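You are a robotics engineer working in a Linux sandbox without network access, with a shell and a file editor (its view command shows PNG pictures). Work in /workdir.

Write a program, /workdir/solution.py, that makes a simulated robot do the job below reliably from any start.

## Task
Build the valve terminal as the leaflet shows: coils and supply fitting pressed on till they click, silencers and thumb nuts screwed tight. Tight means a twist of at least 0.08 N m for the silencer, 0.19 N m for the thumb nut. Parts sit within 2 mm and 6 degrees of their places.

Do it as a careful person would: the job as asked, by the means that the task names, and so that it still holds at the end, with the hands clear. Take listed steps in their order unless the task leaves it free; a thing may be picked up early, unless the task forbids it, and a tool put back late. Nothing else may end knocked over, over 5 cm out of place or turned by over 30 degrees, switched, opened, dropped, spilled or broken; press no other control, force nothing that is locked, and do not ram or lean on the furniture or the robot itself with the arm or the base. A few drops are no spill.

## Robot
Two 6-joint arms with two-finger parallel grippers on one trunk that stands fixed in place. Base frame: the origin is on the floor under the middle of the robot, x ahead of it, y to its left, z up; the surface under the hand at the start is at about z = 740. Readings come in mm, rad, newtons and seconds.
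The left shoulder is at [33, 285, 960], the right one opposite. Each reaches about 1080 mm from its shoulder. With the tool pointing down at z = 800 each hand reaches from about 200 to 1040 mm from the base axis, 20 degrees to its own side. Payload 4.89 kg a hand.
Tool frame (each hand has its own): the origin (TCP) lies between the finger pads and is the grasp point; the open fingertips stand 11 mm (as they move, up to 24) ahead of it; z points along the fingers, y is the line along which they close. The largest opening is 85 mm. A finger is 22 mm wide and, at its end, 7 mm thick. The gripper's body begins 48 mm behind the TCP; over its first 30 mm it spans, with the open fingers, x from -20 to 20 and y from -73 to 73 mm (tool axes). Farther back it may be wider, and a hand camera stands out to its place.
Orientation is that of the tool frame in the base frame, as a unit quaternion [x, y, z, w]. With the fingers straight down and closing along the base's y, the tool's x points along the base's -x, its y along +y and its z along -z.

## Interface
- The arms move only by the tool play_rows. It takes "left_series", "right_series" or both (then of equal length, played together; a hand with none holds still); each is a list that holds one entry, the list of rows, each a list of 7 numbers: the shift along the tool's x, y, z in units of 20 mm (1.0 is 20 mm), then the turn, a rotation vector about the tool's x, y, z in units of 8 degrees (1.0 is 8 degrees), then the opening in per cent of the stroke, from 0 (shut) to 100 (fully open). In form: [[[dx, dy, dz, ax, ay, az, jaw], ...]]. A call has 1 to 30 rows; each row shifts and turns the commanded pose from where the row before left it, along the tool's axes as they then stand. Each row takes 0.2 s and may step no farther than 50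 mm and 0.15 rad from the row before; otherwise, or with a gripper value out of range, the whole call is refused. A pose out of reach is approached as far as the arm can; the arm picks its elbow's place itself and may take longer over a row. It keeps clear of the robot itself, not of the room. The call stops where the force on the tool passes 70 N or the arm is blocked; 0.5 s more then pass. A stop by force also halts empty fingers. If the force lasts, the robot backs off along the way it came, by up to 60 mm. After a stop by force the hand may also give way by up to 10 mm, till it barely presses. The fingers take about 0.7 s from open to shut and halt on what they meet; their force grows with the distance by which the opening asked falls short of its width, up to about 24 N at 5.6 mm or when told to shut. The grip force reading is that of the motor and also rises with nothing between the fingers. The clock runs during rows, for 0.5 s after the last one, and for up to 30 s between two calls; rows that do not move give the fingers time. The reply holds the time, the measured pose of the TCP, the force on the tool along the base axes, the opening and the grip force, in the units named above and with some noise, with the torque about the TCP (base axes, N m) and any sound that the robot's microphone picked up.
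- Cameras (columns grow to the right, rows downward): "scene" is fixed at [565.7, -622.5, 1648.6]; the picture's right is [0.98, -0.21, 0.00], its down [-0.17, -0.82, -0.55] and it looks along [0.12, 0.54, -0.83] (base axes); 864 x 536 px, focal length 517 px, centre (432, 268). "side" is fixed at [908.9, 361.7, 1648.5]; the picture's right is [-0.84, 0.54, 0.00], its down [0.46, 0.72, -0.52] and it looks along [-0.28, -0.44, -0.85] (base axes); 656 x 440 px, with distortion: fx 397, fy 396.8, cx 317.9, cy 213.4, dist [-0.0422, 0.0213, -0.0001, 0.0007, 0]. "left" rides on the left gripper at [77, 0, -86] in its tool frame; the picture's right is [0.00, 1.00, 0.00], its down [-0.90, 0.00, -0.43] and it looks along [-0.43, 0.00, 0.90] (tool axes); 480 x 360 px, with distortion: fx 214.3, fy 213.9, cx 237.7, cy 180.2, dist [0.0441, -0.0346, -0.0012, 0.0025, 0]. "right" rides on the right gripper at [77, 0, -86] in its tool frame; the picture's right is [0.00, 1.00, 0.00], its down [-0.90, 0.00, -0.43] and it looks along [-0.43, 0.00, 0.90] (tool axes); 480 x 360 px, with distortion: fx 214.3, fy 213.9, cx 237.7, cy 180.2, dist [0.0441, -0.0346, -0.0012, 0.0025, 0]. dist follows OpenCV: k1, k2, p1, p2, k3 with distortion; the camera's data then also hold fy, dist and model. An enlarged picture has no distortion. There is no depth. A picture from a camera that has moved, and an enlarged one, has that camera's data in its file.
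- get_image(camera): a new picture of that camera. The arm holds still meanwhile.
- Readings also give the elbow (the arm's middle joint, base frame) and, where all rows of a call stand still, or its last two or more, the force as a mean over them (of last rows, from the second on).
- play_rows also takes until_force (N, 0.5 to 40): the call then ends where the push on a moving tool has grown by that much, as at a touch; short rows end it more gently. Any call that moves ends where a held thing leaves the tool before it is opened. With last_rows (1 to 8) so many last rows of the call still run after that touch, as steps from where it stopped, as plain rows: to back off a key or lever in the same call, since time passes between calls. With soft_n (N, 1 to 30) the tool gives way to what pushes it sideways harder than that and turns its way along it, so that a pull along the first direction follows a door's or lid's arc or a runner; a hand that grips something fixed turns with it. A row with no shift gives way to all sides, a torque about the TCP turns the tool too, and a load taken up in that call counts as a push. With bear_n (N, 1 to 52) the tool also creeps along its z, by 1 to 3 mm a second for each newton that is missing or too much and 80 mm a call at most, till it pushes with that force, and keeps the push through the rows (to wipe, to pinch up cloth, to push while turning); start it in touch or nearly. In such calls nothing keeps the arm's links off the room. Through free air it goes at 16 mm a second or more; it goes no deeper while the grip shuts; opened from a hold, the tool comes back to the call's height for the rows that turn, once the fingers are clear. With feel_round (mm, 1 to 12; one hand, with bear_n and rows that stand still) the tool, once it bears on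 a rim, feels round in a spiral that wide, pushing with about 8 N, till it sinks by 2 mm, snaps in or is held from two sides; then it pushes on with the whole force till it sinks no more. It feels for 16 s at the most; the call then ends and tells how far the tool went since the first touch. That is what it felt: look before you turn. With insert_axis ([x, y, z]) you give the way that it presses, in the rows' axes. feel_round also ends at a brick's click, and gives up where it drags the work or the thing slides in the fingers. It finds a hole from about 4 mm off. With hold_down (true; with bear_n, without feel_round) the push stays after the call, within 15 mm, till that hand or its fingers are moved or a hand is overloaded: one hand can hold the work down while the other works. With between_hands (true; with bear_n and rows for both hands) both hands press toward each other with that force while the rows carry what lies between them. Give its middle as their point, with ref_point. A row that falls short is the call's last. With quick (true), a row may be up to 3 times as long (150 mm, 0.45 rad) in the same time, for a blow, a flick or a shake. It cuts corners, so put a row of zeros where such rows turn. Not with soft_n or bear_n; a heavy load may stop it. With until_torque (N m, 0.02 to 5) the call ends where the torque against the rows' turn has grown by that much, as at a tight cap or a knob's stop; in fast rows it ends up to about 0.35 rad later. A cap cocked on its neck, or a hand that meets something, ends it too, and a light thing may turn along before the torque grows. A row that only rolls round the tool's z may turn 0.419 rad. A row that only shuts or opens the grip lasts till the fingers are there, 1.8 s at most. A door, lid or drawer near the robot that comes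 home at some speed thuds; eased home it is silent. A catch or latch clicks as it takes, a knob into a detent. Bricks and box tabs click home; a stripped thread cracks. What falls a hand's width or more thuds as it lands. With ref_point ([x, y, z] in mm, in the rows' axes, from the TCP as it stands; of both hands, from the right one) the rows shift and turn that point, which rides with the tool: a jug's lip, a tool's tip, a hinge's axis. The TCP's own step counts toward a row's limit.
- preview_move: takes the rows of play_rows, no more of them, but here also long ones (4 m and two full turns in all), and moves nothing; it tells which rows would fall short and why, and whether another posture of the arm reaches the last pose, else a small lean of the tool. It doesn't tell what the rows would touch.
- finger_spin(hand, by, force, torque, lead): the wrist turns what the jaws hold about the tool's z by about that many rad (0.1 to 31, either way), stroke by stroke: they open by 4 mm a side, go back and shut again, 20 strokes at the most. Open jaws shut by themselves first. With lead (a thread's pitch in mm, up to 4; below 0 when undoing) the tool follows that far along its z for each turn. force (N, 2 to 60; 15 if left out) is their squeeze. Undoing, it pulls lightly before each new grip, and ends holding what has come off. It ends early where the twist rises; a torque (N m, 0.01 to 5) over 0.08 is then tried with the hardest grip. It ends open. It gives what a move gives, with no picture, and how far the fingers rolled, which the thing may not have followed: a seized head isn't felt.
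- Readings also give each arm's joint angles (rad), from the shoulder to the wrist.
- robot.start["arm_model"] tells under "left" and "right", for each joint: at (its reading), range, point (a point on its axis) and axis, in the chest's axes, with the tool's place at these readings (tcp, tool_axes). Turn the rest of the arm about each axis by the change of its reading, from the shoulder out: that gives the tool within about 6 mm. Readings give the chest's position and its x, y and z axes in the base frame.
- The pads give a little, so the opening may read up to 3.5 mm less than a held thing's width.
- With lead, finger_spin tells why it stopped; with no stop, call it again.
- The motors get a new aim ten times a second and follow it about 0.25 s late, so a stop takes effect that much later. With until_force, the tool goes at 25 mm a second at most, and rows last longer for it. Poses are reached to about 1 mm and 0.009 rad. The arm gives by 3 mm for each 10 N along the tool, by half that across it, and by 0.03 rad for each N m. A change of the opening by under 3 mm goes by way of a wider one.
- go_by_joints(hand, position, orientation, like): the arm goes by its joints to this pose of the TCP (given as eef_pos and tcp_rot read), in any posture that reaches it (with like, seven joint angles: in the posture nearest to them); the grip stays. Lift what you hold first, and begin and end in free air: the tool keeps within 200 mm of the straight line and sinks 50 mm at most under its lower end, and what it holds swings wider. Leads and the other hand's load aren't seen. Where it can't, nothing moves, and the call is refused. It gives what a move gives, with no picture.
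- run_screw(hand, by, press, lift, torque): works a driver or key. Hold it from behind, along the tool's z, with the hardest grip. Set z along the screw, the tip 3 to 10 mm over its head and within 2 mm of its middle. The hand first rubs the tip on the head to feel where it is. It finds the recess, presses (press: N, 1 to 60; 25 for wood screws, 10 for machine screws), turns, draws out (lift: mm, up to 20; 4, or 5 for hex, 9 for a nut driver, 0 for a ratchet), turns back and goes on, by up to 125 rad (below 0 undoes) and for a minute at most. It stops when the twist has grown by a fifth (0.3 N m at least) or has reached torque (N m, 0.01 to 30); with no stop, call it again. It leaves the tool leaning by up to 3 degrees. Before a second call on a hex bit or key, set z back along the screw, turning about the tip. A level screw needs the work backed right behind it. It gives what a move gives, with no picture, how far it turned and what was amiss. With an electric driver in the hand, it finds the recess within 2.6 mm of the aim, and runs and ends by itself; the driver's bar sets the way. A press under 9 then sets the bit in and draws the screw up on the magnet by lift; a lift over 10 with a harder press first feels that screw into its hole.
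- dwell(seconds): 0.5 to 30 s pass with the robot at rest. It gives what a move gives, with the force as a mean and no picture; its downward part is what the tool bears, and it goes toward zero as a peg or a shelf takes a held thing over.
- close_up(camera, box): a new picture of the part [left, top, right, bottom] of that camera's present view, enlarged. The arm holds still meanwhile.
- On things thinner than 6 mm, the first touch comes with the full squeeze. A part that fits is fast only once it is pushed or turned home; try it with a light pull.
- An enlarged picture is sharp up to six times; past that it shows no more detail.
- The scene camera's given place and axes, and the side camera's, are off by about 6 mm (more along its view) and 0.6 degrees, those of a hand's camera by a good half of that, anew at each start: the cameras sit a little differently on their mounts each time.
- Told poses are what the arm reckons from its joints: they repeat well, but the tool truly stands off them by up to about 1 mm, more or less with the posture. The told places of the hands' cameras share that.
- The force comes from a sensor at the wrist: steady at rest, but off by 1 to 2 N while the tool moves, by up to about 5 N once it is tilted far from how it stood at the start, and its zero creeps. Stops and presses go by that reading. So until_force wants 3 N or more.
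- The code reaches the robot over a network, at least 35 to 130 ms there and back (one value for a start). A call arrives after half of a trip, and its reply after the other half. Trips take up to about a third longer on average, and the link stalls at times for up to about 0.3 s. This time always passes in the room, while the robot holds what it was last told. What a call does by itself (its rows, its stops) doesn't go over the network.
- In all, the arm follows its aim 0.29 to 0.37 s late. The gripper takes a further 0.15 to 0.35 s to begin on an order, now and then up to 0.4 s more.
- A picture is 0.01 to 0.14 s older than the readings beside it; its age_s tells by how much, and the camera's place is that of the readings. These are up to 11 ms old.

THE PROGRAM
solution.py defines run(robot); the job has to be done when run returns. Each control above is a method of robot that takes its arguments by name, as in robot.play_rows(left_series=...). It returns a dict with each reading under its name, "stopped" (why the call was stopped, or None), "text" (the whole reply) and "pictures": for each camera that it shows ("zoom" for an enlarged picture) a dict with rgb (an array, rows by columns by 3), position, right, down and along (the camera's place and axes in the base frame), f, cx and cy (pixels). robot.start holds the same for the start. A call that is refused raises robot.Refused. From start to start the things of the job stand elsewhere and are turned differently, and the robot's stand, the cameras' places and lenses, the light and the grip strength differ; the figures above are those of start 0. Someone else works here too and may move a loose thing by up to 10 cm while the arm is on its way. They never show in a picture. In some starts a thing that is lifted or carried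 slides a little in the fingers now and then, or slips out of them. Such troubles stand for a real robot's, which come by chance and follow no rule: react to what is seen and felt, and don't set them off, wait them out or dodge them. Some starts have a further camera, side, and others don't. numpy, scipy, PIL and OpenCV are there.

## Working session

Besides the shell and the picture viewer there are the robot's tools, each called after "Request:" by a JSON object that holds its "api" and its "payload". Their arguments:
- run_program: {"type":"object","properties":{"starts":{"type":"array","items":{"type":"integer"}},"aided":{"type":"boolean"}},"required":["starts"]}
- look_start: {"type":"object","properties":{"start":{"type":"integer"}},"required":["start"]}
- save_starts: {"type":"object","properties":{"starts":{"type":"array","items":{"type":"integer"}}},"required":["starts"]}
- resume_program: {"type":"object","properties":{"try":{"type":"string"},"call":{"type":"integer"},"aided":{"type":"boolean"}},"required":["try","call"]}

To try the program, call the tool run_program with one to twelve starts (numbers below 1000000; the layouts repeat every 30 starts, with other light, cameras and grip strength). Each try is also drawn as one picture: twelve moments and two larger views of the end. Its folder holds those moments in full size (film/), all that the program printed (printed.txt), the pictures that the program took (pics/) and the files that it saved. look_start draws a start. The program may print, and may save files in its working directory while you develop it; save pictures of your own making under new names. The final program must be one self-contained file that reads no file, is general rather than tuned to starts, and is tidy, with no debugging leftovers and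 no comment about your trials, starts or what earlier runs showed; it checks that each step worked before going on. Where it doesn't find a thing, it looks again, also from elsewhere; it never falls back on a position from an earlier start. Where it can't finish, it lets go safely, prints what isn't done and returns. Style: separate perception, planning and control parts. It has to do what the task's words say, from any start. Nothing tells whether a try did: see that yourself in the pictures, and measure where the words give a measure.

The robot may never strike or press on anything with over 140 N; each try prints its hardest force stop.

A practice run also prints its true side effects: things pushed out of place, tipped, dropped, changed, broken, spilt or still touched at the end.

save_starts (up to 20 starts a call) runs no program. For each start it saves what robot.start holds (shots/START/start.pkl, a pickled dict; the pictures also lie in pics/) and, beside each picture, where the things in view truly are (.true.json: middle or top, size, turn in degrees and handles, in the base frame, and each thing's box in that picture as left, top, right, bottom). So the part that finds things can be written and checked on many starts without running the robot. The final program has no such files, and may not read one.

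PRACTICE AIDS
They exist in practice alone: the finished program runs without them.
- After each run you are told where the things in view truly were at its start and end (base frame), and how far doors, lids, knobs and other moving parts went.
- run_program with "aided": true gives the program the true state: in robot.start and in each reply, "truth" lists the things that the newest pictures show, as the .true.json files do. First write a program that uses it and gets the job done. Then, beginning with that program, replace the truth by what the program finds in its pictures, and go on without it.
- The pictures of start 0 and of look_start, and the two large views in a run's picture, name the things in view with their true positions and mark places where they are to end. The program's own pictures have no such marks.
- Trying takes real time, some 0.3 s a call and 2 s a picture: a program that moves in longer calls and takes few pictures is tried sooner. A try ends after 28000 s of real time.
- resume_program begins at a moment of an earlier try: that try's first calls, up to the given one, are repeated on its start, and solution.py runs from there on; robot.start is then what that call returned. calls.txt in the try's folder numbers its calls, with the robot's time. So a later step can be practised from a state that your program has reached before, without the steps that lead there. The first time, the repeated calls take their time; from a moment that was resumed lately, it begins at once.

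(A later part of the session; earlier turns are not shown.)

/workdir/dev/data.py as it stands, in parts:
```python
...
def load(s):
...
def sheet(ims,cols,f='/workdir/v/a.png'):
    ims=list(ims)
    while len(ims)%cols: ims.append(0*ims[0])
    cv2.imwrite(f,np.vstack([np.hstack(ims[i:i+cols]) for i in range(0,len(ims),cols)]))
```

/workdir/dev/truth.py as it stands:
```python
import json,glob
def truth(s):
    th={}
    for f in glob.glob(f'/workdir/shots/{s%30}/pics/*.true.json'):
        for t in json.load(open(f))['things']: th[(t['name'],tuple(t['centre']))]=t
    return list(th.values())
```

```bash
cd /workdir; awk '/== call 371/,/look d93/' runs/010_start0/log.txt | cut -c1-330; echo ------; awk '/== call 76/,/== call 101/' runs/010_start0/log.txt | grep spin | cut -c1-330
```

```text
== call 371 built 16 real 614s cpu 39s
   #372 832s r 11  [ 815.8 -312.7  822.6] F [ 0.1  0.1 -0.3] Tz 0.03 w 45.1 
look d82 thumb nut [ 817.14 -312.56  747.09] moved [  0.77   0.32   0.    -0.    -0.   -15.45] tilt 0.0 score 0.87
pick thumb nut right final w 24.5 38.5 lean 0.0 cost 1.52
   #374 835s r 6  [ 817.9 -313.1  794.4] F [-0.2  0.3 -0.6] Tz 0.01 w 38.7 
   #375 836s r 2  [ 817.  -312.   794.2] F [-0.4 -0.1 -0.5] Tz 0.02 w 38.7 
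   #376 837s r 2  [ 817.  -313.1  794.5] F [ 0.   0.6 -0.6] Tz 0.02 w 38.7 
   #377 840s r 11 {'until_force': 5} [ 816.9 -313.1  768.6] F [ 0.   0.3 -0.1] Tz 0.02 w 38.7 
   #378 842s r 1  [ 816.9 -313.   768.7] F [0.3 0.4 0.1] Tz 0.03 w 25.0 
   #379 843s r 4  [ 816.7 -313.2  799. ] F [ 0.2  0.5 -1.3] Tz 0.02 w 25.0 
   #380 847s r 17  [718.5  -4.9 856.2] F [ 0.1  0.7 -0.6] Tz 0.03 w 25.0 
hold d83 [ 1.04 -0.13 -0.03 -0.27  1.72 -0.06] 0.82
base d84 [ 0.32 -0.19  0.04  0.03 -0.05 -0.11] 0.79
   #383 849s r 3  [719.1  -5.  848.5] F [-0.3  0.3 -0.1] Tz 0.02 w 25.0 
   #384 851s r 14 {'until_force': 4} [719.4  -5.5 840.3] F [-0.4  0.2  0.7] Tz 0.04 w 25.0 stopped in row 8: FORCE
in thumb nut [-0.15 -0.61  7.12 -0.17 -0.01 -0.13] calls 2
   #385 916s r finger_spin {'by': 31, 'force': 20, 'torque': 0.28, 'lead': 1.0} [719.7  -5.2 837.1] F [-0.5  0.2 -0.4] Tz 0.02 w 37.8 fingers rolled: 18.151 / strokes: 7
   #386 917s r 1  [719.7  -5.2 837.1] F [-0.2  0.1 -0.2] Tz 0.02 w 37.8 
   #387 918s r 2  [720.   -5.1 837.4] F [-0.6  0.4 -0.6] Tz 0.02 w 37.8 
   #388 982s r finger_spin {'by': 31, 'force': 20, 'torque': 0.28, 'lead': 1.0} [719.8  -5.4 835.6] F [-0.2  0.2 -0.2] Tz 0.03 w 37.8 fingers rolled: 15.708 / strokes: 6
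   #389 983s r 1  [719.8  -5.4 835.6] F [-0.3  0.5 -0.2] Tz 0.02 w 37.8 
   #390 984s r 2  [719.8  -5.5 835.6] F [-0.2 -0.2 -0.5] Tz 0.01 w 37.8 
   #391 1022s r finger_spin {'by': 31, 'force': 20, 'torque': 0.28, 'lead': 1.0} [719.9  -5.3 835.9] F [-0.1  0.  -0.7] Tz 0.01 w 37.8 fingers rolled: 4.067 / strokes: 4 / stopped: the twist at the wrist rose to the torque asked for
   #392 1023s r 1  [719.9  -5.3 835.9] F [-0.2  0.1 -0.6] Tz 0.01 w 37.8 
   #393 1024s r 2  [719.9  -5.2 835.9] F [-0.3  0.3 -0.7] Tz 0.02 w 37.8 
   #394 1060s r finger_spin {'by': 31, 'force': 20, 'torque': 0.28, 'lead': 1.0} [720.2  -4.9 835.9] F [-0.1 -0.1 -0.6] Tz 0.02 w 38.1 fingers rolled: 2.635 / strokes: 5 / stopped: the twist at the wrist rose to the torque asked for
   #395 1062s r 1  [720.2  -4.9 835.9] F [ 0.   0.4 -0.5] Tz 0.03 w 41.3 
   #396 1064s r 5  [720.1  -5.  885.8] F [-0.1  0.  -1.1] Tz 0.01 w 41.3 
base d85 [ 0.16 -0.36 -0.03  0.08  0.05  0.07] 0.75
confirm d86 thumb nut [ 0.26  0.79 -0.    0.   -0.   -5.24] 0.79
== call 398 built 17 real 772s cpu 41s
   #399 1069s r 15  [ 688.8 -389.1  824.3] F [-0.2  0.3 -0.7] Tz 0.02 w 45.1 
look d87 thumb nut [ 691.07 -389.19  747.07] moved [ 1.11  0.25  0.   -0.   -0.   -8.02] tilt 0.0 score 0.84
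pick thumb nut right final w 24.5 38.5 lean 0.0 cost 1.24
   #401 1072s r 7  [ 691.1 -388.6  793.9] F [-0.4 -0.1 -0.1] Tz 0.02 w 39.0 
   #402 1075s r 10 {'until_force': 5} [ 691.4 -388.7  769.1] F [-0.2  0.4  0.1] Tz 0.02 w 39.0 
   #403 1076s r 1  [ 691.4 -388.8  769.1] F [ 0.2 -0.1  0.3] Tz 0.02 w 24.3 
   #404 1078s r 4  [ 690.8 -388.7  799.2] F [-0.3  0.1 -1.6] Tz 0.0 w 24.3 
   #405 1081s r 13  [ 721.7 -204.8  855.3] F [-0.2  0.1 -0.7] Tz 0.01 w 24.3 
hold d88 [ 0.23  0.19  0.03 -1.1   0.89  0.23] 0.84
base d89 [-0.26  0.22 -0.19  0.05 -0.01  0.11] 0.79
   #408 1083s r 3  [ 720.4 -204.5  849.2] F [-0.4 -0.5 -1. ] Tz 0.03 w 24.3 
   #409 1085s r 14 {'until_force': 4} [ 720.1 -204.6  840.2] F [-0.3 -0.1  0.3] Tz 0.02 w 24.3 stopped in row 8: FORCE
in thumb nut [-0.18 -0.39  6.79 -0.31 -0.33 -0.06] calls 2
   #410 1151s r finger_spin {'by': 31, 'force': 20, 'torque': 0.28, 'lead': 1.0} [ 720.2 -204.7  838.5] F [-0.1  0.1 -0.7] Tz 0.01 w 37.8 fingers rolled: 18.151 / strokes: 7
   #411 1152s r 1  [ 720.2 -204.7  838.5] F [-0.1 -0.1 -0.8] Tz 0.01 w 37.8 
   #412 1153s r 2  [ 720.3 -204.7  838.5] F [-0.2  0.  -0.8] Tz 0.02 w 37.8 
   #413 1154s r 2  [ 720.4 -204.7  838.5] F [-0.5  0.1 -0.5] Tz 0.01 w 37.8 
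   #414 1217s r finger_spin {'by': 31, 'force': 20, 'torque': 0.28, 'lead': 1.0} [ 719.9 -205.1  836.8] F [-0.3  0.5 -1. ] Tz 0.02 w 37.8 fingers rolled: 15.708 / strokes: 6
   #415 1218s r 1  [ 719.9 -205.1  836.8] F [ 0.1  0.3 -0.9] Tz 0.02 w 37.8 
   #416 1219s r 2  [ 720.  -205.   836.8] F [ 0.1  0.2 -0.8] Tz 0.02 w 37.8 
   #417 1284s r finger_spin {'by': 31, 'force': 20, 'torque': 0.28, 'lead': 1.0} [ 720.2 -205.2  836.7] F [-0.1  0.5 -1. ] Tz 0.01 w 37.8 fingers rolled: 8.29 / strokes: 7
   #418 1284s r 1  [ 720.2 -205.2  836.7] F [-0.2  0.7 -1.1] Tz 0.01 w 37.8 
   #419 1286s r 2  [ 720.2 -204.5  836.6] F [-0.4  0.1 -0.8] Tz 0.03 w 37.8 
   #420 1348s r finger_spin {'by': 31, 'force': 20, 'torque': 0.28, 'lead': 1.0} [ 719.9 -204.5  836.3] F [ 0.   0.5 -1.1] Tz 0.0 w 37.1 fingers rolled: 13.788 / strokes: 5
   #421 1349s r 1  [ 719.9 -204.5  836.3] F [ 0.   0.3 -1. ] Tz 0.0 w 37.1 
   #422 1350s r 2  [ 719.9 -204.7  836.4] F [ 0.2  0.6 -0.9] Tz 0.02 w 37.1 
   #423 1404s r finger_spin {'by': 31, 'force': 20, 'torque': 0.28, 'lead': 1.0} [ 719.8 -205.   835.9] F [ 0.4 -0.1 -0.5] Tz 0.01 w 38.4 fingers rolled: 7.295 / strokes: 5 / stopped: the twist at the wrist rose to the torque asked for
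   #424 1405s r 1  [ 719.8 -205.   835.9] F [-0.1 -0.1 -0.7] Tz 0.02 w 38.4 
   #425 1406s r 2  [ 720. -205.  836.] F [-0.5  0.5 -0.7] Tz 0.01 w 38.4 
   #426 1477s r finger_spin {'by': 31, 'force': 20, 'torque': 0.28, 'lead': 1.0} [ 720.3 -204.6  835.9] F [-0.2 -0.1 -1.1] Tz 0.02 w 36.8 fingers rolled: 11.17 / strokes: 8
   #427 1478s r 1  [ 720.2 -204.6  835.9] F [-0.4  0.1 -1.3] Tz 0.02 w 36.8 
   #428 1479s r 2  [ 720.4 -204.8  835.9] F [-0.4  0.4 -0.8] Tz 0.0 w 36.8 
   #429 1551s r finger_spin {'by': 31, 'force': 20, 'torque': 0.28, 'lead': 1.0} [ 720.  -205.1  836.4] F [ 0.2  0.4 -0.9] Tz 0.02 w 37.8 fingers rolled: 7.156 / strokes: 8 / stopped: the twist at the wrist rose to the torque asked for
   #430 1552s r 1  [ 720.  -205.1  836.4] F [ 0.3  0.6 -1. ] Tz 0.01 w 37.8 
   #431 1553s r 2  [ 720.1 -205.   836.4] F [ 0.   0.7 -1.1] Tz 0.01 w 37.8 
   #432 1610s r finger_spin {'by': 31, 'force': 20, 'torque': 0.28, 'lead': 1.0} [ 720.2 -205.2  836.4] F [ 0.1  0.7 -1.8] Tz 0.01 w 38.1 fingers rolled: 7.295 / strokes: 7 / stopped: it turns too hard, or the strokes slip, at about 0.27 N m
   #433 1612s r 1  [ 720.2 -205.1  836.4] F [ 0.   0.6 -1.3] Tz 0.0 w 40.6 
   #434 1614s r 5  [ 720.3 -205.5  886.6] F [-0.5  0.6 -1.3] Tz 0.0 w 40.6 
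!! Trying again: the thumb nut didn't get tight
   #435 1617s r 6  [ 720.3 -204.3  888.6] F [ 0.   0.5 -1.7] Tz 0.0 w 44.8 
look d90 thumb nut [ 719.94 -205.02  811.35] moved [-0.   -0.39 -0.   -0.    0.   -4.23] tilt 0.04 score 0.81
pick thumb nut right final w 24.5 38.5 lean 0.04 cost 1.41
   #437 1620s r 7  [ 719.6 -205.   858.4] F [ 0.1  0.4 -0.6] Tz 0.01 w 38.7 
   #438 1623s r 10 {'until_force': 5} [ 719.6 -205.   833. ] F [-0.2  0.5 -0.6] Tz 0.02 w 38.7 
   #439 1624s r 1  [ 719.7 -205.   833.2] F [ 0.5  0.6 -0.7] Tz 0.03 w 25.0 
   #440 1626s r 4  [ 720.3 -204.5  864.8] F [-0.4  0.1 -1.9] Tz 0.01 w 0.0 stopped in row 4: the held thing left the tool; the commanded pose is now the measured one
!! Trying again: the right hand didn't get to its place (stopped in row 4 (right hand): the held thing left the tool; the commanded pose is now the measured one)
   #441 1627s r 5  [ 719.6 -204.2  904.1] F [-0.2  0.4 -1.6] Tz 0.0 w 0.0 
   #442 1630s r 6  [ 727.  -214.   916.3] F [-0.2  0.5 -1.4] Tz -0.01 w 85.1 
   #444 1635s r 20  [ 727.8 -194.9  916.5] F [ 0.1  0.3 -1.1] Tz 0.01 w 85.1 
found 0 of 1 1s
   #446 1640s r 13  [ 843.  -434.3  983.3] F [-0.3  0.6 -1.4] Tz 0.01 w 85.1 
   #449 1643s r 11  [ 842.  -214.7  984.1] F [ 0.2  0.1 -1. ] Tz 0.01 w 85.1 
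   #452 1646s r 12  [ 602.  -216.2  983.7] F [-0.3  0.5 -1.1] Tz 0.01 w 85.1 
   #455 1649s r 11  [ 602.3 -435.5  984.4] F [-0.1  0.7 -1.2] Tz 0.02 w 85.1 
found 1 of 1 5s thumb nut[ 568. -175.  754.]t83s0.58
   #458 1661s r 13  [ 571.  -175.5  828.6] F [-0.3  0.  -1. ] Tz 0.02 w 45.1 
look d93 thumb nut [ 574.9  -174.83  752.  ] moved [ 6.78  0.45 -0.72 -0.64  7.19 -0.3 ] tilt 90.0 score 0.56
------
   #91 236s r finger_spin {'by': 31, 'force': 20, 'torque': 0.13, 'lead': 1.0} [751.1  31.7 811.4] F [-0.2  0.1 -0.1] Tz 0.02 w 24.3 fingers rolled: 18.5 / strokes: 7
   #94 260s r finger_spin {'by': 31, 'force': 20, 'torque': 0.13, 'lead': 1.0} [750.7  32.1 811.5] F [-0.3  0.   0.4] Tz 0.02 w 24.3 fingers rolled: 0.314 / strokes: 2 / stopped: the twist at the wrist rose to the torque asked for
   #97 274s r finger_spin {'by': 31, 'force': 20, 'torque': 0.13, 'lead': 1.0} [749.8  31.7 811.5] F [-0.5  0.3  0.2] Tz 0.02 w 24.3 fingers rolled: 0.017 / strokes: 2 / stopped: the twist at the wrist rose to the torque asked for
```

```bash
cd /workdir; awk '/== call 57/,/look d5/' runs/010_start4/log.txt | cut -c1-300; echo -----; grep -v '^   #' runs/010_start1/log.txt | cut -c1-200
```

```text
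== call 57 built 0 real 126s cpu 27s
   #58 126s l 12  [ 448.9  518.5 1049.9] F [ 0.3 -0.7 -0.1] Tz -0.02 w 85.1 
   #59 132s r 21  [816.7 -87.3 832.3] F [ 0.4 -0.1 -0.2] Tz 0.0 w 45.2 
look d2 supply fitting [815.45 -86.4  752.91] moved [ 0.16 -0.52 -0.   -0.   -0.   12.07] tilt 0.0 score 0.82
pick supply fitting right final w 14 28 lean 0.0 cost 0.95
   #61 134s r 6  [815.4 -87.  802. ] F [ 0.4  0.1 -0.1] Tz 0.02 w 28.1 
   #62 136s r 2  [815.8 -85.7 801.2] F [ 0.5 -0.2  0.2] Tz 0.0 w 28.4 
   #63 137s r 2  [815.3 -86.2 801.6] F [ 0.4  0.5 -0.4] Tz -0.01 w 28.4 
   #64 138s r 2  [815.8 -87.  801.6] F [0.3 0.4 0. ] Tz 0.0 w 28.1 
   #65 141s r 11 {'until_force': 5} [815.6 -87.2 776.7] F [ 0.6  0.3 -0.1] Tz 0.0 w 28.1 
   #66 142s r 1  [815.6 -87.1 776.7] F [ 0.5  0.2 -0.1] Tz 0.0 w 0.0 
   #67 144s r 1  [815.6 -87.1 776.7] F [ 0.7 -0.2  0.4] Tz 0.01 w 28.1 
   #68 145s r 5  [815.5 -87.  826.4] F [ 0.8  0.4 -0.1] Tz -0.01 w 28.1 
!! Trying again: the fingers missed the supply fitting
   #69 147s r 5  [815.4 -86.9 866.4] F [ 0.4  0.  -0.9] Tz 0.01 w 28.1 
   #70 150s r 6  [815.5 -86.5 831.6] F [ 0.4 -0.2  0.7] Tz 0.0 w 44.9 
look d3 supply fitting [813.22 -88.08 752.91] moved [-2.44 -0.89 -0.    0.   -0.    1.35] tilt 0.51 score 0.01
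   #72 154s r 14  [820.9 -96.8 916.4] F [ 0.1  0.1 -0.8] Tz -0.01 w 84.8 
   #74 159s r 20  [821.1 -79.5 916.4] F [0.  0.  0.1] Tz 0.01 w 84.8 
found 1 of 1 0s supply fitting[887. -78. 747.]t90s0.61
!! Trying again: the supply fitting had been moved
   #76 164s r 12  [891.4 -76.7 820.3] F [0.1 0.4 0.1] Tz 0.01 w 44.9 
look d5 supply fitting [887.44 -78.23 746.93] moved [ 0.28 -0.21  0.    0.   -0.   -0.18] tilt 90.0 score 0.7
-----
calibrated right [721.66 -54.98 762.75] [-3.37 -3.52  4.98  0.18  0.36  0.2 ] 0.83
order (5, 6, 7, 5)
calibrated left [722.16 -54.7  763.21] [-2.27  0.44  2.62 -0.08  0.09 -0.05] 0.89
found 18 of 18 13s gold valve[834.  12. 759.]t1s0.58
== call 57 built 0 real 115s cpu 18s
look d2 supply fitting [ 617.12 -170.06  752.92] moved [-0.07 -0.58 -0.    0.   -0.    3.53] tilt 0.0 score 0.82
pick supply fitting right final w 14 28 lean 0.0 cost 1.07
hold d3 [-0.24 -0.06  0.05  0.19 -0.02  0.35] 0.72
base d4 [0.16 0.57 0.29 0.01 0.05 0.07] 0.85
in supply fitting [ 0.27 -0.76  0.48  0.19 -0.3   0.09] calls 2
base d5 [ 1.07  0.6  -0.29 -0.14  0.    0.15] 0.87
confirm d6 supply fitting [-0.19  0.15  0.   -0.   -0.   57.11] 0.68
== call 73 built 1 real 150s cpu 20s
look d7 silencer [ 707.39 -296.92  761.37] moved [ 0.48 -0.57 -0.    0.   -0.   11.49] tilt 0.01 score 0.59
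pick silencer right final w 16 30 lean 0.01 cost 1.35
hold d8 [-1.04 -0.14  0.03  0.28 -1.85  0.03] 0.43
base d9 [ 0.61 -0.09  0.14 -0.04  0.14  0.13] 0.96
in silencer [-0.44 -0.09  3.85 -0.04  0.34  0.18] calls 2
base d10 [ 0.48 -0.22  0.05 -0.07  0.29  0.05] 0.96
confirm d11 silencer [-0.16  0.24 -0.   -0.   -0.   16.04] 0.5
== call 98 built 2 real 242s cpu 23s
look d12 silencer [ 746.61 -316.37  761.29] moved [ 0.02 -0.78 -0.    0.01 -0.   -8.84] tilt 0.02 score 0.68
pick silencer right final w 16 30 lean 0.02 cost 0.96
!! Trying again: the right hand didn't get to its place (stopped in row 11 (right hand): the held thing left the tool; the commanded pose is now the measured one)
found 1 of 1 0s silencer[ 754. -240.  748.]t90s0.60
look d14 thumb nut [ 822.91 -210.57  752.4 ] moved [-4.89 -1.15  6.57  3.24  9.57  3.57] tilt 1.24 score 0.83
pick thumb nut right relay to [ 825.09 -204.69  740.  ] tilt 0 w 24.5 38.5 lean 1.24 cost 0.82
hold d15 [-3.89  0.1   5.74 -0.25 -2.56 -0.05] 0.79
look d16 thumb nut [ 825.13 -205.33  747.06] moved [  0.07   0.12   0.44   0.64   0.51 179.55] tilt 0.0 score 0.82
pick thumb nut right relay to [ 825.09 -204.69  740.  ] tilt 0 w 24.5 38.5 lean 0.0 cost 0.14
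hold d17 [ 0.55 -0.02 -0.02  0.15  2.28  0.01] 0.82
look d18 thumb nut [ 824.91 -204.67  747.76] moved [ -0.76  -0.38   0.6   -1.06   2.15 -72.19] tilt 2.22 score 0.76
pick thumb nut right relay to [ 825.09 -204.69  740.  ] tilt 0 w 24.5 38.5 lean 2.22 cost 0.18
hold d19 [ 0.22  0.07 -0.01 -0.43  0.79 -0.02] 0.77
look d20 thumb nut [ 825.87 -205.78  747.76] moved [ 0.01 -0.86  0.    0.    0.   -3.36] tilt 0.19 score 0.76
pick thumb nut right relay to [ 825.09 -204.69  740.  ] tilt 0 w 24.5 38.5 lean 0.19 cost 0.28
hold d21 [ 0.45 -0.18 -0.05  0.26  2.54 -0.  ] 0.82
look d22 thumb nut [ 828.58 -205.19  746.62] moved [   6.36    0.23   -0.64   25.73  -10.03 -119.01] tilt 22.8 score 0.7
look d23 thumb nut [ 818.81 -205.97  754.22] moved [-12.47  -1.19   7.05  -8.06  21.59  23.53] tilt 0.19 score 0.65
look d24 thumb nut [ 822.69 -205.69  752.44] moved [  3.72   0.31  -1.77  -0.5    1.03 -68.94] tilt 1.23 score 0.74
pick thumb nut right relay to [ 825.09 -204.69  740.  ] tilt 0 w 24.5 38.5 lean 1.23 cost 0.39
hold d25 [-3.56  0.03  5.8  -0.05 -2.5  -0.05] 0.79
look d26 thumb nut [ 824.01 -204.99  749.21] moved [  -1.68   -0.22    2.79   -4.82    0.71 -175.51] tilt 3.22 score 0.82
pick thumb nut right relay to [ 825.09 -204.69  740.  ] tilt 0 w 24.5 38.5 lean 3.22 cost 0.21
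hold d27 [ 0.29 -0.17  0.07  0.86 -0.14  2.  ] 0.73
look d28 thumb nut [ 825.63 -204.83  748.71] moved [ 0.43 -0.24  0.   -0.    0.   24.7 ] tilt 0.15 score 0.7
pick thumb nut right relay to [ 825.09 -204.69  740.  ] tilt 0 w 24.5 38.5 lean 0.15 cost 0.39
hold d29 [ 0.71 -0.06  0.05  0.02  2.56 -2.93] 0.83
look d30 thumb nut [ 825.98 -205.04  748.41] moved [ 0.01 -0.73 -0.14  0.81  1.85 35.01] tilt 1.97 score 0.71
pick thumb nut right relay to [ 825.09 -204.69  740.  ] tilt 0 w 24.5 38.5 lean 1.97 cost 0.21
hold d31 [ 0.55 -0.46  0.08  1.22  1.01 -3.05] 0.77
look d32 thumb nut [ 826.67 -204.9   747.06] moved [ 1.23 -0.16 -1.47  0.21 -0.11 -4.75] tilt 0.0 score 0.79
pick thumb nut right relay to [ 825.09 -204.69  740.  ] tilt 0 w 24.5 38.5 lean 0.0 cost 0.35
hold d33 [ 0.45 -0.07 -0.04  0.57  2.22  0.01] 0.84
!! Giving up: too many tries have failed
== call 229 built 2 real 419s cpu 54s
!! Not done: silencer, seal plate, seal plate, seal plate, seal plate, blue valve, red valve, gold valve, blue valve, coil, coil, coil, coil, clamp bar, thumb nut, thumb nut.
```

```bash
cd /workdir; grep -v '^   #' runs/010_start2/log.txt | grep -v '^base\|^==' | cut -c1-160 | head -85 | grep '!!\|^in\|confirm\|found'; awk '/built 15/,0' runs/010_start2/log.txt | cut -c1-260 | head -70
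```

```text
found 18 of 18 23s
in supply fitting [-0.93 -0.21  0.44  0.13 -0.2   0.03] calls 4
confirm d6 supply fitting [-0.09 -0.24  0.   -0.   -0.   74.09] 0.78
in silencer [-0.77 -0.26  3.27 -0.11 -0.06 -0.06] calls 3
confirm d11 silencer [-0.21  0.05 -0.    0.   -0.01 15.62] 0.58
in silencer [-1.11 -0.2   3.7   0.1   0.34 -0.14] calls 4
confirm d16 silencer [  0.11  -0.32  -0.    -0.    -0.   -40.86] 0.64
in seal plate [-0.05 -0.43  0.31  0.   -0.19  0.29] calls 5
confirm d21 seal plate [ 0.32 -0.2  -0.02  0.   -0.    0.22] 0.92
!! Trying again: the left hand didn't get to its place (stopped in row 9 (left hand): the held thing left the tool; the commanded pose is now the measured one)
found 1 of 1 0s seal plate[679. 428. 741.]t5s0.92
in seal plate [-0.26 -0.27  0.27  0.08  0.14 -0.34] calls 4
confirm d28 seal plate [ 0.31 -0.08  0.03  0.   -0.01 -0.24] 0.93
in seal plate [ 0.05  0.25 -0.53  0.13 -0.02  0.  ] calls 2
confirm d33 seal plate [ 0.31  0.34  0.03 -0.   -0.    0.13] 0.9
in seal plate [-0.66  0.03  0.25  0.03  0.07  0.05] calls 3
confirm d38 seal plate [ 0.49 -0.2   0.04 -0.01 -0.    0.28] 0.91
in blue valve [-0.08  0.13 -1.36 -0.09  0.12 -0.04] calls 3
confirm d43 blue valve [-0.69  0.76 -0.02  0.    0.   -0.24] 0.85
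in red valve [-0.35 -0.23 -0.35 -0.13  0.34 -0.25] calls 2
confirm d48 red valve [-0.63  0.65  0.01  0.   -0.01 -0.3 ] 0.87
in gold valve [-0.48 -0.95 -1.   -0.22  0.23 -0.34] calls 4
confirm d53 gold valve [-0.65 -0.17 -0.01  0.    0.   -0.18] 0.82
in blue valve [-1.75 -2.39  1.82 -0.03 -0.14 -0.07] calls 57
confirm d58 blue valve [-0.93 -0.17  0.01 -0.    0.   -0.47] 0.65
in coil [-0.06  0.06 -0.83 -0.11 -0.16  0.41] calls 2
confirm d63 coil [-0.54  0.76 -0.01 -0.   -0.   -0.36] 0.9
!! Trying again: the left hand didn't get to its place (stopped in row 13 (left hand): the held thing left the tool; the commanded pose is now the measured one)
found 1 of 1 1s coil[825. -30. 750.]t90s0.77
in coil [ 0.2  -0.35 -0.86 -0.27 -0.17 -0.11] calls 3
confirm d70 coil [-1.06  0.91  0.02 -0.   -0.01 -0.19] 0.88
in coil [ 0.39 -0.42 -1.17 -0.06 -0.01 -0.1 ] calls 5
confirm d75 coil [-0.52  0.16  0.02 -0.   -0.01 -0.32] 0.87
== call 422 built 15 real 673s cpu 57s
   #423 913s r 18  [580.3  95.5 832.1] F [-0.5  0.6  0. ] Tz -0.03 w 45.5 
look d83 clamp bar [583.95  96.58 753.9 ] moved [ 1.13  0.84 -1.18 -0.33  0.64  0.15] tilt 5.65 score 0.87
pick clamp bar right final w 16 30 lean 5.65 cost 1.96
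   #425 915s r 6  [581.3  96.4 801.6] F [-0.1  0.7  0.1] Tz -0.01 w 30.4 
   #426 918s r 11 {'until_force': 5} [581.9  96.7 776.4] F [-0.8  0.3  0.2] Tz 0.0 w 30.4 
   #427 920s r 1  [581.9  96.7 776.5] F [-0.4  0.   0.4] Tz 0.01 w 16.5 
   #428 921s r 4  [582.1  96.9 806.3] F [ 0.4  0.8 -1.1] Tz -0.03 w 16.5 
   #429 924s r 10  [720.3  96.1 853.3] F [-1.   0.5 -0.3] Tz -0.02 w 0.0 stopped in row 10: the held thing left the tool; the commanded pose is now the measured one
!! Trying again: the right hand didn't get to its place (stopped in row 10 (right hand): the held thing left the tool; the commanded pose is now the measured one)
   #430 925s r 5  [720.3  96.1 893.4] F [0.4 0.5 0. ] Tz -0.02 w 0.0 
   #431 932s r 25  [727.7  87.6 915.3] F [-0.3  0.8  0.4] Tz -0.02 w 85.1 
   #433 937s r 20  [728.1 104.9 915.4] F [0.3 0.7 0.3] Tz -0.01 w 85.1 
found 1 of 1 8s clamp bar[653. 112. 750.]t8s0.56
   #435 949s r 13  [558.1  26.3 826.4] F [ 0.1  0.6 -0.1] Tz -0.06 w 45.2 
look d85 thumb nut [583.26  26.62 752.  ] moved [13.68  0.27  3.31 -0.41  8.43 -1.06] tilt 90.0 score 0.53
   #437 954s r 18  [583.4  26.3 829.3] F [-0.4  0.5 -0.1] Tz -0.03 w 45.2 
look d86 thumb nut [598.43  28.4  751.9 ] moved [ 22.57  -4.87  -2.54   6.78 -25.44  89.76] tilt 69.72 score 0.57
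   #439 959s r 18  [599.   28.3 829.2] F [-0.7 -0.1 -0.5] Tz -0.03 w 45.2 
look d87 thumb nut [582.29  28.63 779.8 ] moved [-16.54  -0.19  29.75 -15.14 -11.77  -5.99] tilt 85.17 score 0.54
   #441 966s r 18  [582.3  30.5 855.8] F [-0.4  0.4 -0.5] Tz -0.01 w 45.2 
look d88 thumb nut [570.85  24.94 752.  ] moved [-18.44   3.41 -27.21  15.35  22.46 -87.63] tilt 90.0 score 0.4
   #443 972s r 25  [578.4  16.1 915.2] F [ 0.3  0.4 -0.6] Tz -0.02 w 85.1 
   #445 977s r 20  [578.5  34.4 916.5] F [-0.5 -0.2  0. ] Tz -0.01 w 85.1 
found 1 of 1 1s thumb nut[649.  -3. 752.]t104s0.64
!! Trying again: the thumb nut had been moved
   #447 984s r 14  [806.   32.5 825.4] F [-0.9  0.1  0.3] Tz -0.03 w 45.2 
look d90 thumb nut [808.44  35.48 747.93] moved [-0.13  1.16 -0.    0.    0.   38.7 ] tilt 9.99 score 0.53
pick thumb nut right relay to [837.92   6.83 740.  ] tilt 0 w 24.5 38.5 lean 9.58 cost 4.93
   #449 988s r 8  [808.4  33.  795.5] F [-0.5 -0.1  0.7] Tz -0.03 w 38.3 
   #450 988s r 2  [809.   32.1 796.8] F [-0.5  0.2  0.1] Tz -0.02 w 38.3 
   #451 990s r 2  [808.9  32.  795.7] F [-0.1  0.3  0.1] Tz -0.01 w 38.3 
   #452 992s r 10 {'until_force': 5} [808.1  31.4 769.5] F [-0.3  0.9  0.6] Tz 0.0 w 38.3 
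   #453 994s r 1  [808.2  31.4 769.9] F [-0.3  0.7  1.2] Tz -0.01 w 25.1 
   #454 995s r 4  [807.8  31.6 799.7] F [-0.2  0.  -0.7] Tz -0.02 w 25.1 
   #455 1000s r 22  [838.3   5.2 783.6] F [-1.   0.6 -0.4] Tz -0.03 w 25.1 
hold d91 [ 2.19 -0.49 -0.05  3.48  3.78  2.29] 0.72
   #457 1002s r 2  [836.4   5.1 784.6] F [ 0.2  0.2 -0.4] Tz -0.01 w 25.1 
   #458 1005s r 17 {'until_force': 4} [836.5   4.5 769.4] F [-0.5  0.3  0.2] Tz -0.01 w 24.8 stopped in row 13: FORCE
   #459 1006s r 1  [836.5   4.5 769.4] F [-0.2  0.5  0. ] Tz -0.01 w 32.7 
   #460 1008s r 5  [836.8   4.8 820. ] F [-0.7  0.8 -0.7] Tz -0.05 w 32.7 
   #461 1012s r 7  [838.2   6.4 825. ] F [-0.4  0.7 -0.9] Tz -0.02 w 44.9 
look d92 thumb nut [838.03   7.03 747.8 ] moved [ 0.1   0.57  0.    0.    0.   20.53] tilt 0.18 score 0.88
pick thumb nut right relay to [837.92   6.83 740.  ] tilt 0 w 24.5 38.5 lean 0.18 cost 3.71
   #463 1015s r 6  [837.3   7.  794.7] F [-1.  -0.5  0.2] Tz 0.0 w 38.9 
   #464 1016s r 2  [838.6   6.7 795.2] F [-0.7  1.  -0.2] Tz -0.02 w 38.9 
   #465 1018s r 2  [838.2   7.6 795. ] F [ 0.   0.7 -0.2] Tz -0.02 w 38.9 
   #466 1019s r 2  [837.5   6.2 795.4] F [-0.3  0.  -0.5] Tz -0.03 w 38.9 
   #467 1022s r 11 {'until_force': 5} [837.6   6.6 770.7] F [-0.5  0.4  0.3] Tz -0.01 w 38.9 
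   #468 1023s r 1  [837.6   6.4 769.7] F [-0.7  0.1  0.5] Tz -0.01 w 24.8 
   #469 1024s r 4  [837.5   6.7 800.3] F [ 0.1  0.  -1.2] Tz -0.03 w 24.8 
   #470 1030s r 23  [837.8   6.6 785.2] F [ 0.2  0.5 -0.2] Tz -0.01 w 24.8 
hold d93 [-1.79  0.17 -0.08 -0.28 -2.92 -1.45] 0.84
   #472 1031s r 2  [837.4   6.4 784.5] F [-0.1  0.1 -0.8] Tz -0.01 w 24.8 
   #473 1034s r 17 {'until_force': 4} [838.    6.9 769.9] F [-1.   0.7  0. ] Tz -0.01 w 24.8 stopped in row 13: FORCE
   #474 1036s r 1  [838.    6.9 769.8] F [-0.6  1.3 -0.1] Tz -0.01 w 32.3 
   #475 1037s r 5  [837.9   7.1 819.9] F [-0.2  0.6 -0.2] Tz -0.01 w 32.3 
   #476 1042s r 6  [838.2   7.  824.2] F [-0.1  0.4 -0.5] Tz -0.02 w 45.5 
look d94 thumb nut [837.9    7.7  747.06] moved [ -0.02   0.62   0.01  -0.42   0.04 -31.81] tilt 0.0 score 0.74
pick thumb nut right relay to [837.92   6.83 740.  ] tilt 0 w 24.5 38.5 lean 0.0 cost 2.03
   #478 1045s r 6  [837.1   7.5 794.5] F [-0.2  0.1 -0.1] Tz -0.01 w 38.3 
   #479 1046s r 2  [838.1   8.1 794.4] F [-0.1  0.5 -0.5] Tz -0.02 w 38.3 
   #480 1049s r 11 {'until_force': 5} [838.2   8.2 769.1] F [-0.3  0.6  0. ] Tz -0.01 w 38.3 
   #481 1050s r 1  [838.2   8.2 768.9] F [-0.1  0.8 -0.4] Tz -0.02 w 24.8 
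   #482 1052s r 4  [838.    8.2 799.1] F [-1.1  0.  -0.7] Tz -0.03 w 24.8 
   #483 1054s r 7  [839.1   6.6 783.5] F [0.1 0.  0.3] Tz 0.0 w 24.8 
hold d95 [ 0.14  0.02  0.04 -0.24  0.03 -0.27] 0.8
   #485 1055s r 2  [838.5   7.6 784.6] F [-0.3  0.4 -0.5] Tz -0.01 w 24.8 
   #486 1058s r 17 {'until_force': 4} [838.2   7.6 768.8] F [0.  0.4 1.1] Tz -0.01 w 24.8 stopped in row 14: FORCE
   #487 1060s r 1  [838.2   7.6 768.8] F [-0.3  0.5  0.2] Tz 0.0 w 32.3 
```

```bash
cd /workdir; awk '/== call 98/,/look d14/' runs/010_start1/log.txt | cut -c1-260; ls runs/010_start1 | head -20; ls runs/010_start1/film; cat dev/data.py; cat dev/tplan.py
```

```text
== call 98 built 2 real 242s cpu 23s
   #99 285s r 15  [ 748.  -315.5  842.4] F [0.5 0.5 0.1] Tz -0.02 w 45.6 
look d12 silencer [ 746.61 -316.37  761.29] moved [ 0.02 -0.78 -0.    0.01 -0.   -8.84] tilt 0.02 score 0.68
pick silencer right final w 16 30 lean 0.02 cost 0.96
   #101 288s r 7  [ 747.3 -316.7  811.8] F [-0.1  0.  -0.3] Tz -0.01 w 30.4 
   #102 289s r 2  [ 746.4 -316.2  812.8] F [-0.1  0.  -0.7] Tz -0.01 w 30.4 
   #103 292s r 11 {'until_force': 5} [ 746.5 -316.4  788.2] F [0.4 0.2 0.6] Tz 0.01 w 30.4 
   #104 293s r 1  [ 746.5 -316.4  788.2] F [1.  0.5 1. ] Tz 0.0 w 16.0 
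   #105 295s r 4  [ 746.5 -316.1  817.5] F [ 0.3 -0.3 -0.1] Tz -0.02 w 16.0 
   #106 298s r 11  [ 748.8 -191.7  839.4] F [0.  0.2 0.3] Tz -0.02 w 0.0 stopped in row 11: the held thing left the tool; the commanded pose is now the measured one
!! Trying again: the right hand didn't get to its place (stopped in row 11 (right hand): the held thing left the tool; the commanded pose is now the measured one)
   #107 300s r 5  [ 749.3 -191.8  879.4] F [0.  0.3 0.3] Tz -0.02 w 0.0 
   #108 304s r 15  [ 757.2 -200.8  916.5] F [ 0.4  0.  -0.3] Tz -0.02 w 85.1 
   #110 309s r 20  [ 757.1 -182.5  916.1] F [ 0.5  0.  -0.1] Tz -0.03 w 85.1 
found 1 of 1 0s silencer[ 754. -240.  748.]t90s0.60
   #112 314s r 8  [ 822.8 -207.   822.4] F [ 0.3  0.5 -0.3] Tz -0.01 w 45.1 
look d14 thumb nut [ 822.91 -210.57  752.4 ] moved [-4.89 -1.15  6.57  3.24  9.57  3.57] tilt 1.24 score 0.83
calls.txt
d001_views.pkl
d002_look.jpg
d002_look.pkl
d003_hold.jpg
d003_hold.pkl
d004_base.jpg
d004_base.pkl
d005_base.jpg
d005_base.pkl
d006_done.jpg
d006_done.pkl
d007_look.jpg
d007_look.pkl
d008_hold.jpg
d008_hold.pkl
d009_base.jpg
d009_base.pkl
d010_base.jpg
d010_base.pkl
00_0s.png
01_21s.png
02_49s.png
03_73s.png
04_95s.png
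05_127s.png
06_164s.png
07_276s.png
08_327s.png
09_389s.png
10_482s.png
11_542s.png
import sys,glob,pickle,os,types
import numpy as np, cv2
sys.path.insert(0,'/workdir/dev')
def source(parts='*'):
    return ''.join(open(f).read() for f in sorted(glob.glob('/workdir/dev/src/*.py')))
open('/tmp/S.py','w').write(source()); sys.path.insert(0,'/tmp')
import S
from S import *
from truth import truth
np.set_printoptions(precision=2,suppress=True,linewidth=160)
def mkview(d,cam):
    v=View.__new__(View); v.rgb=d['rgb']; v.f=d['f']; v.centre=d['centre']; v.size=np.array(v.rgb.shape[1::-1]); v.tool=d['tool']; v.opening=d['opening']; v.camera=cam; return v
def runs():
    r={}
    for f in sorted(glob.glob('/workdir/runs/*/views.pkl')): r[int(f.split('start')[1].split('/')[0])]=os.path.dirname(f)
    return r
def load(s):
    p=runs()[s]; raw=pickle.load(open(p+'/views.pkl','rb')); cams={h:Camera() for h in('left','right')}
    V=[(h,t,mkview(d,cams[h])) for h,t,d in raw]
    if not os.path.exists(p+'/cal.pkl'):
        cal={}
        for h in cams:
            top=[v for a,t,v in V if a==h and t=='top'][0]
            cams[h].balance(top,grid(np.arange(580,921,10),np.arange(-280,281,10),[BENCH_Z])); M=find_manifold(top)
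            M2,sc=calibrate(cams[h],[v for a,t,v in V if a==h and t=='calib'],M,[v for a,t,v in V if a==h and t=='pads'][0])
            cal[h]=(M2,cams[h].mount,cams[h].tint,cams[h].level)
        pickle.dump(cal,open(p+'/cal.pkl','wb'))
    cal=pickle.load(open(p+'/cal.pkl','rb'))
    for h in cams: _,cams[h].mount,cams[h].tint,cams[h].level=cal[h]
    return V,{h:cal[h][0] for h in cal}
def ortho(views,Ms,z,xr,yr,res=1.0):
    xs=np.arange(xr[1],xr[0],-res); ys=np.arange(yr[1],yr[0],-res)
    P=grid(xs,ys,[z]); best=np.full(len(P),1e9); out=np.zeros((len(P),3),np.float32)
    for h,v in views:
        W=apply(Ms[h],P); px=v.project(W); ok=((px>1)&(px<v.size-2)).all(1)
        c=cv2.remap(np.float32(v.rgb)/v.grey,np.float32(px).reshape(len(xs),len(ys),2),None,cv2.INTER_CUBIC).reshape(-1,3)
        d=norm(W-v.eye); k=ok&(d<best); out[k]=c[k]; best[k]=d[k]
    return out.reshape(len(xs),len(ys),3)
def u8(im): return np.ascontiguousarray(np.uint8(np.clip(im*150,0,255))[:,:,::-1])
KINDS={k.name:k for k in [SUPPLY_FITTING,SILENCERS,SEAL_PLATES,*VALVES.values(),COILS,CLAMP_BAR,THUMB_NUTS]}
def hits(v,body,pose,others=(),size=320,reach=.8):
    o=visible_outline(v,body,pose,others)
    px=v.project(apply(pose,body.corners)); c=(px.min(0)+px.max(0))/2; z=size/(np.ptp(px,axis=0).max()*1.2+6)
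    A=np.c_[z*np.eye(2),size/2-z*c]; im=cv2.warpAffine(np.ascontiguousarray(v.rgb[:,:,::-1]),A,(size,size),flags=cv2.INTER_CUBIC)
    if len(o.points)>2:
        m=match_edges(v,o,pose,reach); h=m.strength*ramp(np.abs(misfit(v,m,pose))/(0.8+0.25*m.scale),2,1)
        for q,k in zip(v.project(apply(pose,o.points))*z+A[:,2],h): cv2.circle(im,tuple(np.int32(q*16)),18,(255*(1-k),255*k,255*(1-k)),-1,cv2.LINE_AA,4)
    return im
def sheet(ims,cols,f='/workdir/v/a.png'):
    ims=list(ims)
    while len(ims)%cols: ims.append(0*ims[0])
    cv2.imwrite(f,np.vstack([np.hstack(ims[i:i+cols]) for i in range(0,len(ims),cols)]))
from data import *
import time
for s in ([int(a) for a in sys.argv[1:]] or runs()):
    V,M=load(s); M=M['right']; B=shift(M[0,3],M[1,3],BENCH_Z)@turn('z',heading(M[:3,0])); L,F=pickle.load(open(runs()[s]+'/found.pkl','rb'))
    st=pickle.load(open(f'/workdir/shots/{s%30}/start.pkl','rb')); arms={h:Kinematics(st,h) for h in('left','right')}
    parts=[Part(KINDS[n],p,sc) for n,p,sc in F]; t=time.time()
    ground=Relief(B,[Placed(MANIFOLD,M),Placed(RACKS,B),Placed(NEXT_STATION,B),Placed(LEAFLET,L),Placed(LEAFLET,B@NEXT_LEAFLET)])
    slots=[(SUPPLY_FITTING,shift(*SUPPLY_PORT,-1),21)]+[(SILENCERS,shift(*p,-1.8),1) for p in EXHAUST_PORTS]+[(SEAL_PLATES,shift(0,y),31) for y in STATIONS]+[(VALVES[c],shift(0,y,5),31) for c,y in zip((BLUE,RED,GOLD,BLUE),STATIONS)]+[(COILS,shift(STEM_X,y,19),21) for y in STATIONS]+[(CLAMP_BAR,shift(-2,0,35),11)]+[(THUMB_NUTS,shift(*p,41),1) for p in STUDS]
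    loose=list(parts); out=[]
    for kind,g,ml in slots:
        g=M@g; c=[p for p in loose if p.kind is kind]; p=min(c,key=lambda p:norm(p.middle-g[:3,3])); loose.remove(p); txt=kind.name.split()[-1][:3]+':'
        for k in range(4):
            R=Relief(B,[q.placed for q in parts if q is not p],ground)
            T=plan_direct(p,g,R,arms,ml) or plan_relay(p,relay_spots(p,g,R,arms,B),R,arms,lambda q:plan_direct(Part(kind,q),g,R,arms,ml))
            if not T or k==3:
                o=reachable_grasps(p,R,arms); print('  ',s,kind.name,apply(inverse(B),p.middle).round(),round(tilt(p.pose)),'grasps',len(list(grasps(kind,p.pose,R))),'reachable',len(o),[(h,round(arms[h].spare(raised(carried(gr,g),45))),round(R.headroom(apply(carried(gr,g),finger_points(round(gr.width+3))),1),1),round(R.headroom(apply(carried(gr,g),HAND.skin),10))) for c,h,gr in o[:3]])
            if not T: txt+='NONE!!'; break
            txt+=f"{T.hand[0]}{T.cost:.0f}"+(f"/{180-tilt(T.grasp.tool):.0f}°" if tilt(T.grasp.tool)<175 else '')+('' if T.final else '>'); p.pose=T.target
            if T.final: break
        p.pose=g; out.append(txt)
    print(s,f'{time.time()-t:.0f}s',*out,flush=True)
```

```bash
cd /workdir; cat dev/showviews.py; cat > dev/sv.py <<'E'
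from data import *
ims=[]
for f in sys.argv[1:]:
    for d,c in pickle.load(open(f,'rb')): ims.append(cv2.resize(np.ascontiguousarray(d['rgb'][:,:,::-1]),(640,480)))
sheet(ims,2)
E
python dev/sv.py runs/010_start1/d013_views.pkl runs/010_start2/d084_views.pkl
```

```text
import sys,pickle,cv2,numpy as np
d=pickle.load(open(sys.argv[1]+'/views.pkl','rb'))
tags=sys.argv[3].split(','); cols=int(sys.argv[4]) if len(sys.argv)>4 else 4
ims=[]
for h,t,v in d:
    if t in tags:
        im=np.ascontiguousarray(v['rgb'][:,:,::-1]); im=cv2.copyMakeBorder(im,0,max(0,364-im.shape[0]),0,max(0,484-im.shape[1]),cv2.BORDER_CONSTANT)[:364,:484].copy()
        cv2.putText(im,h[0]+' '+t,(5,15),0,.5,(0,0,255),1); ims.append(im)
while len(ims)%cols: ims.append(0*ims[0])
cv2.imwrite(sys.argv[2],np.vstack([np.hstack(ims[i:i+cols]) for i in range(0,len(ims),cols)]))
```

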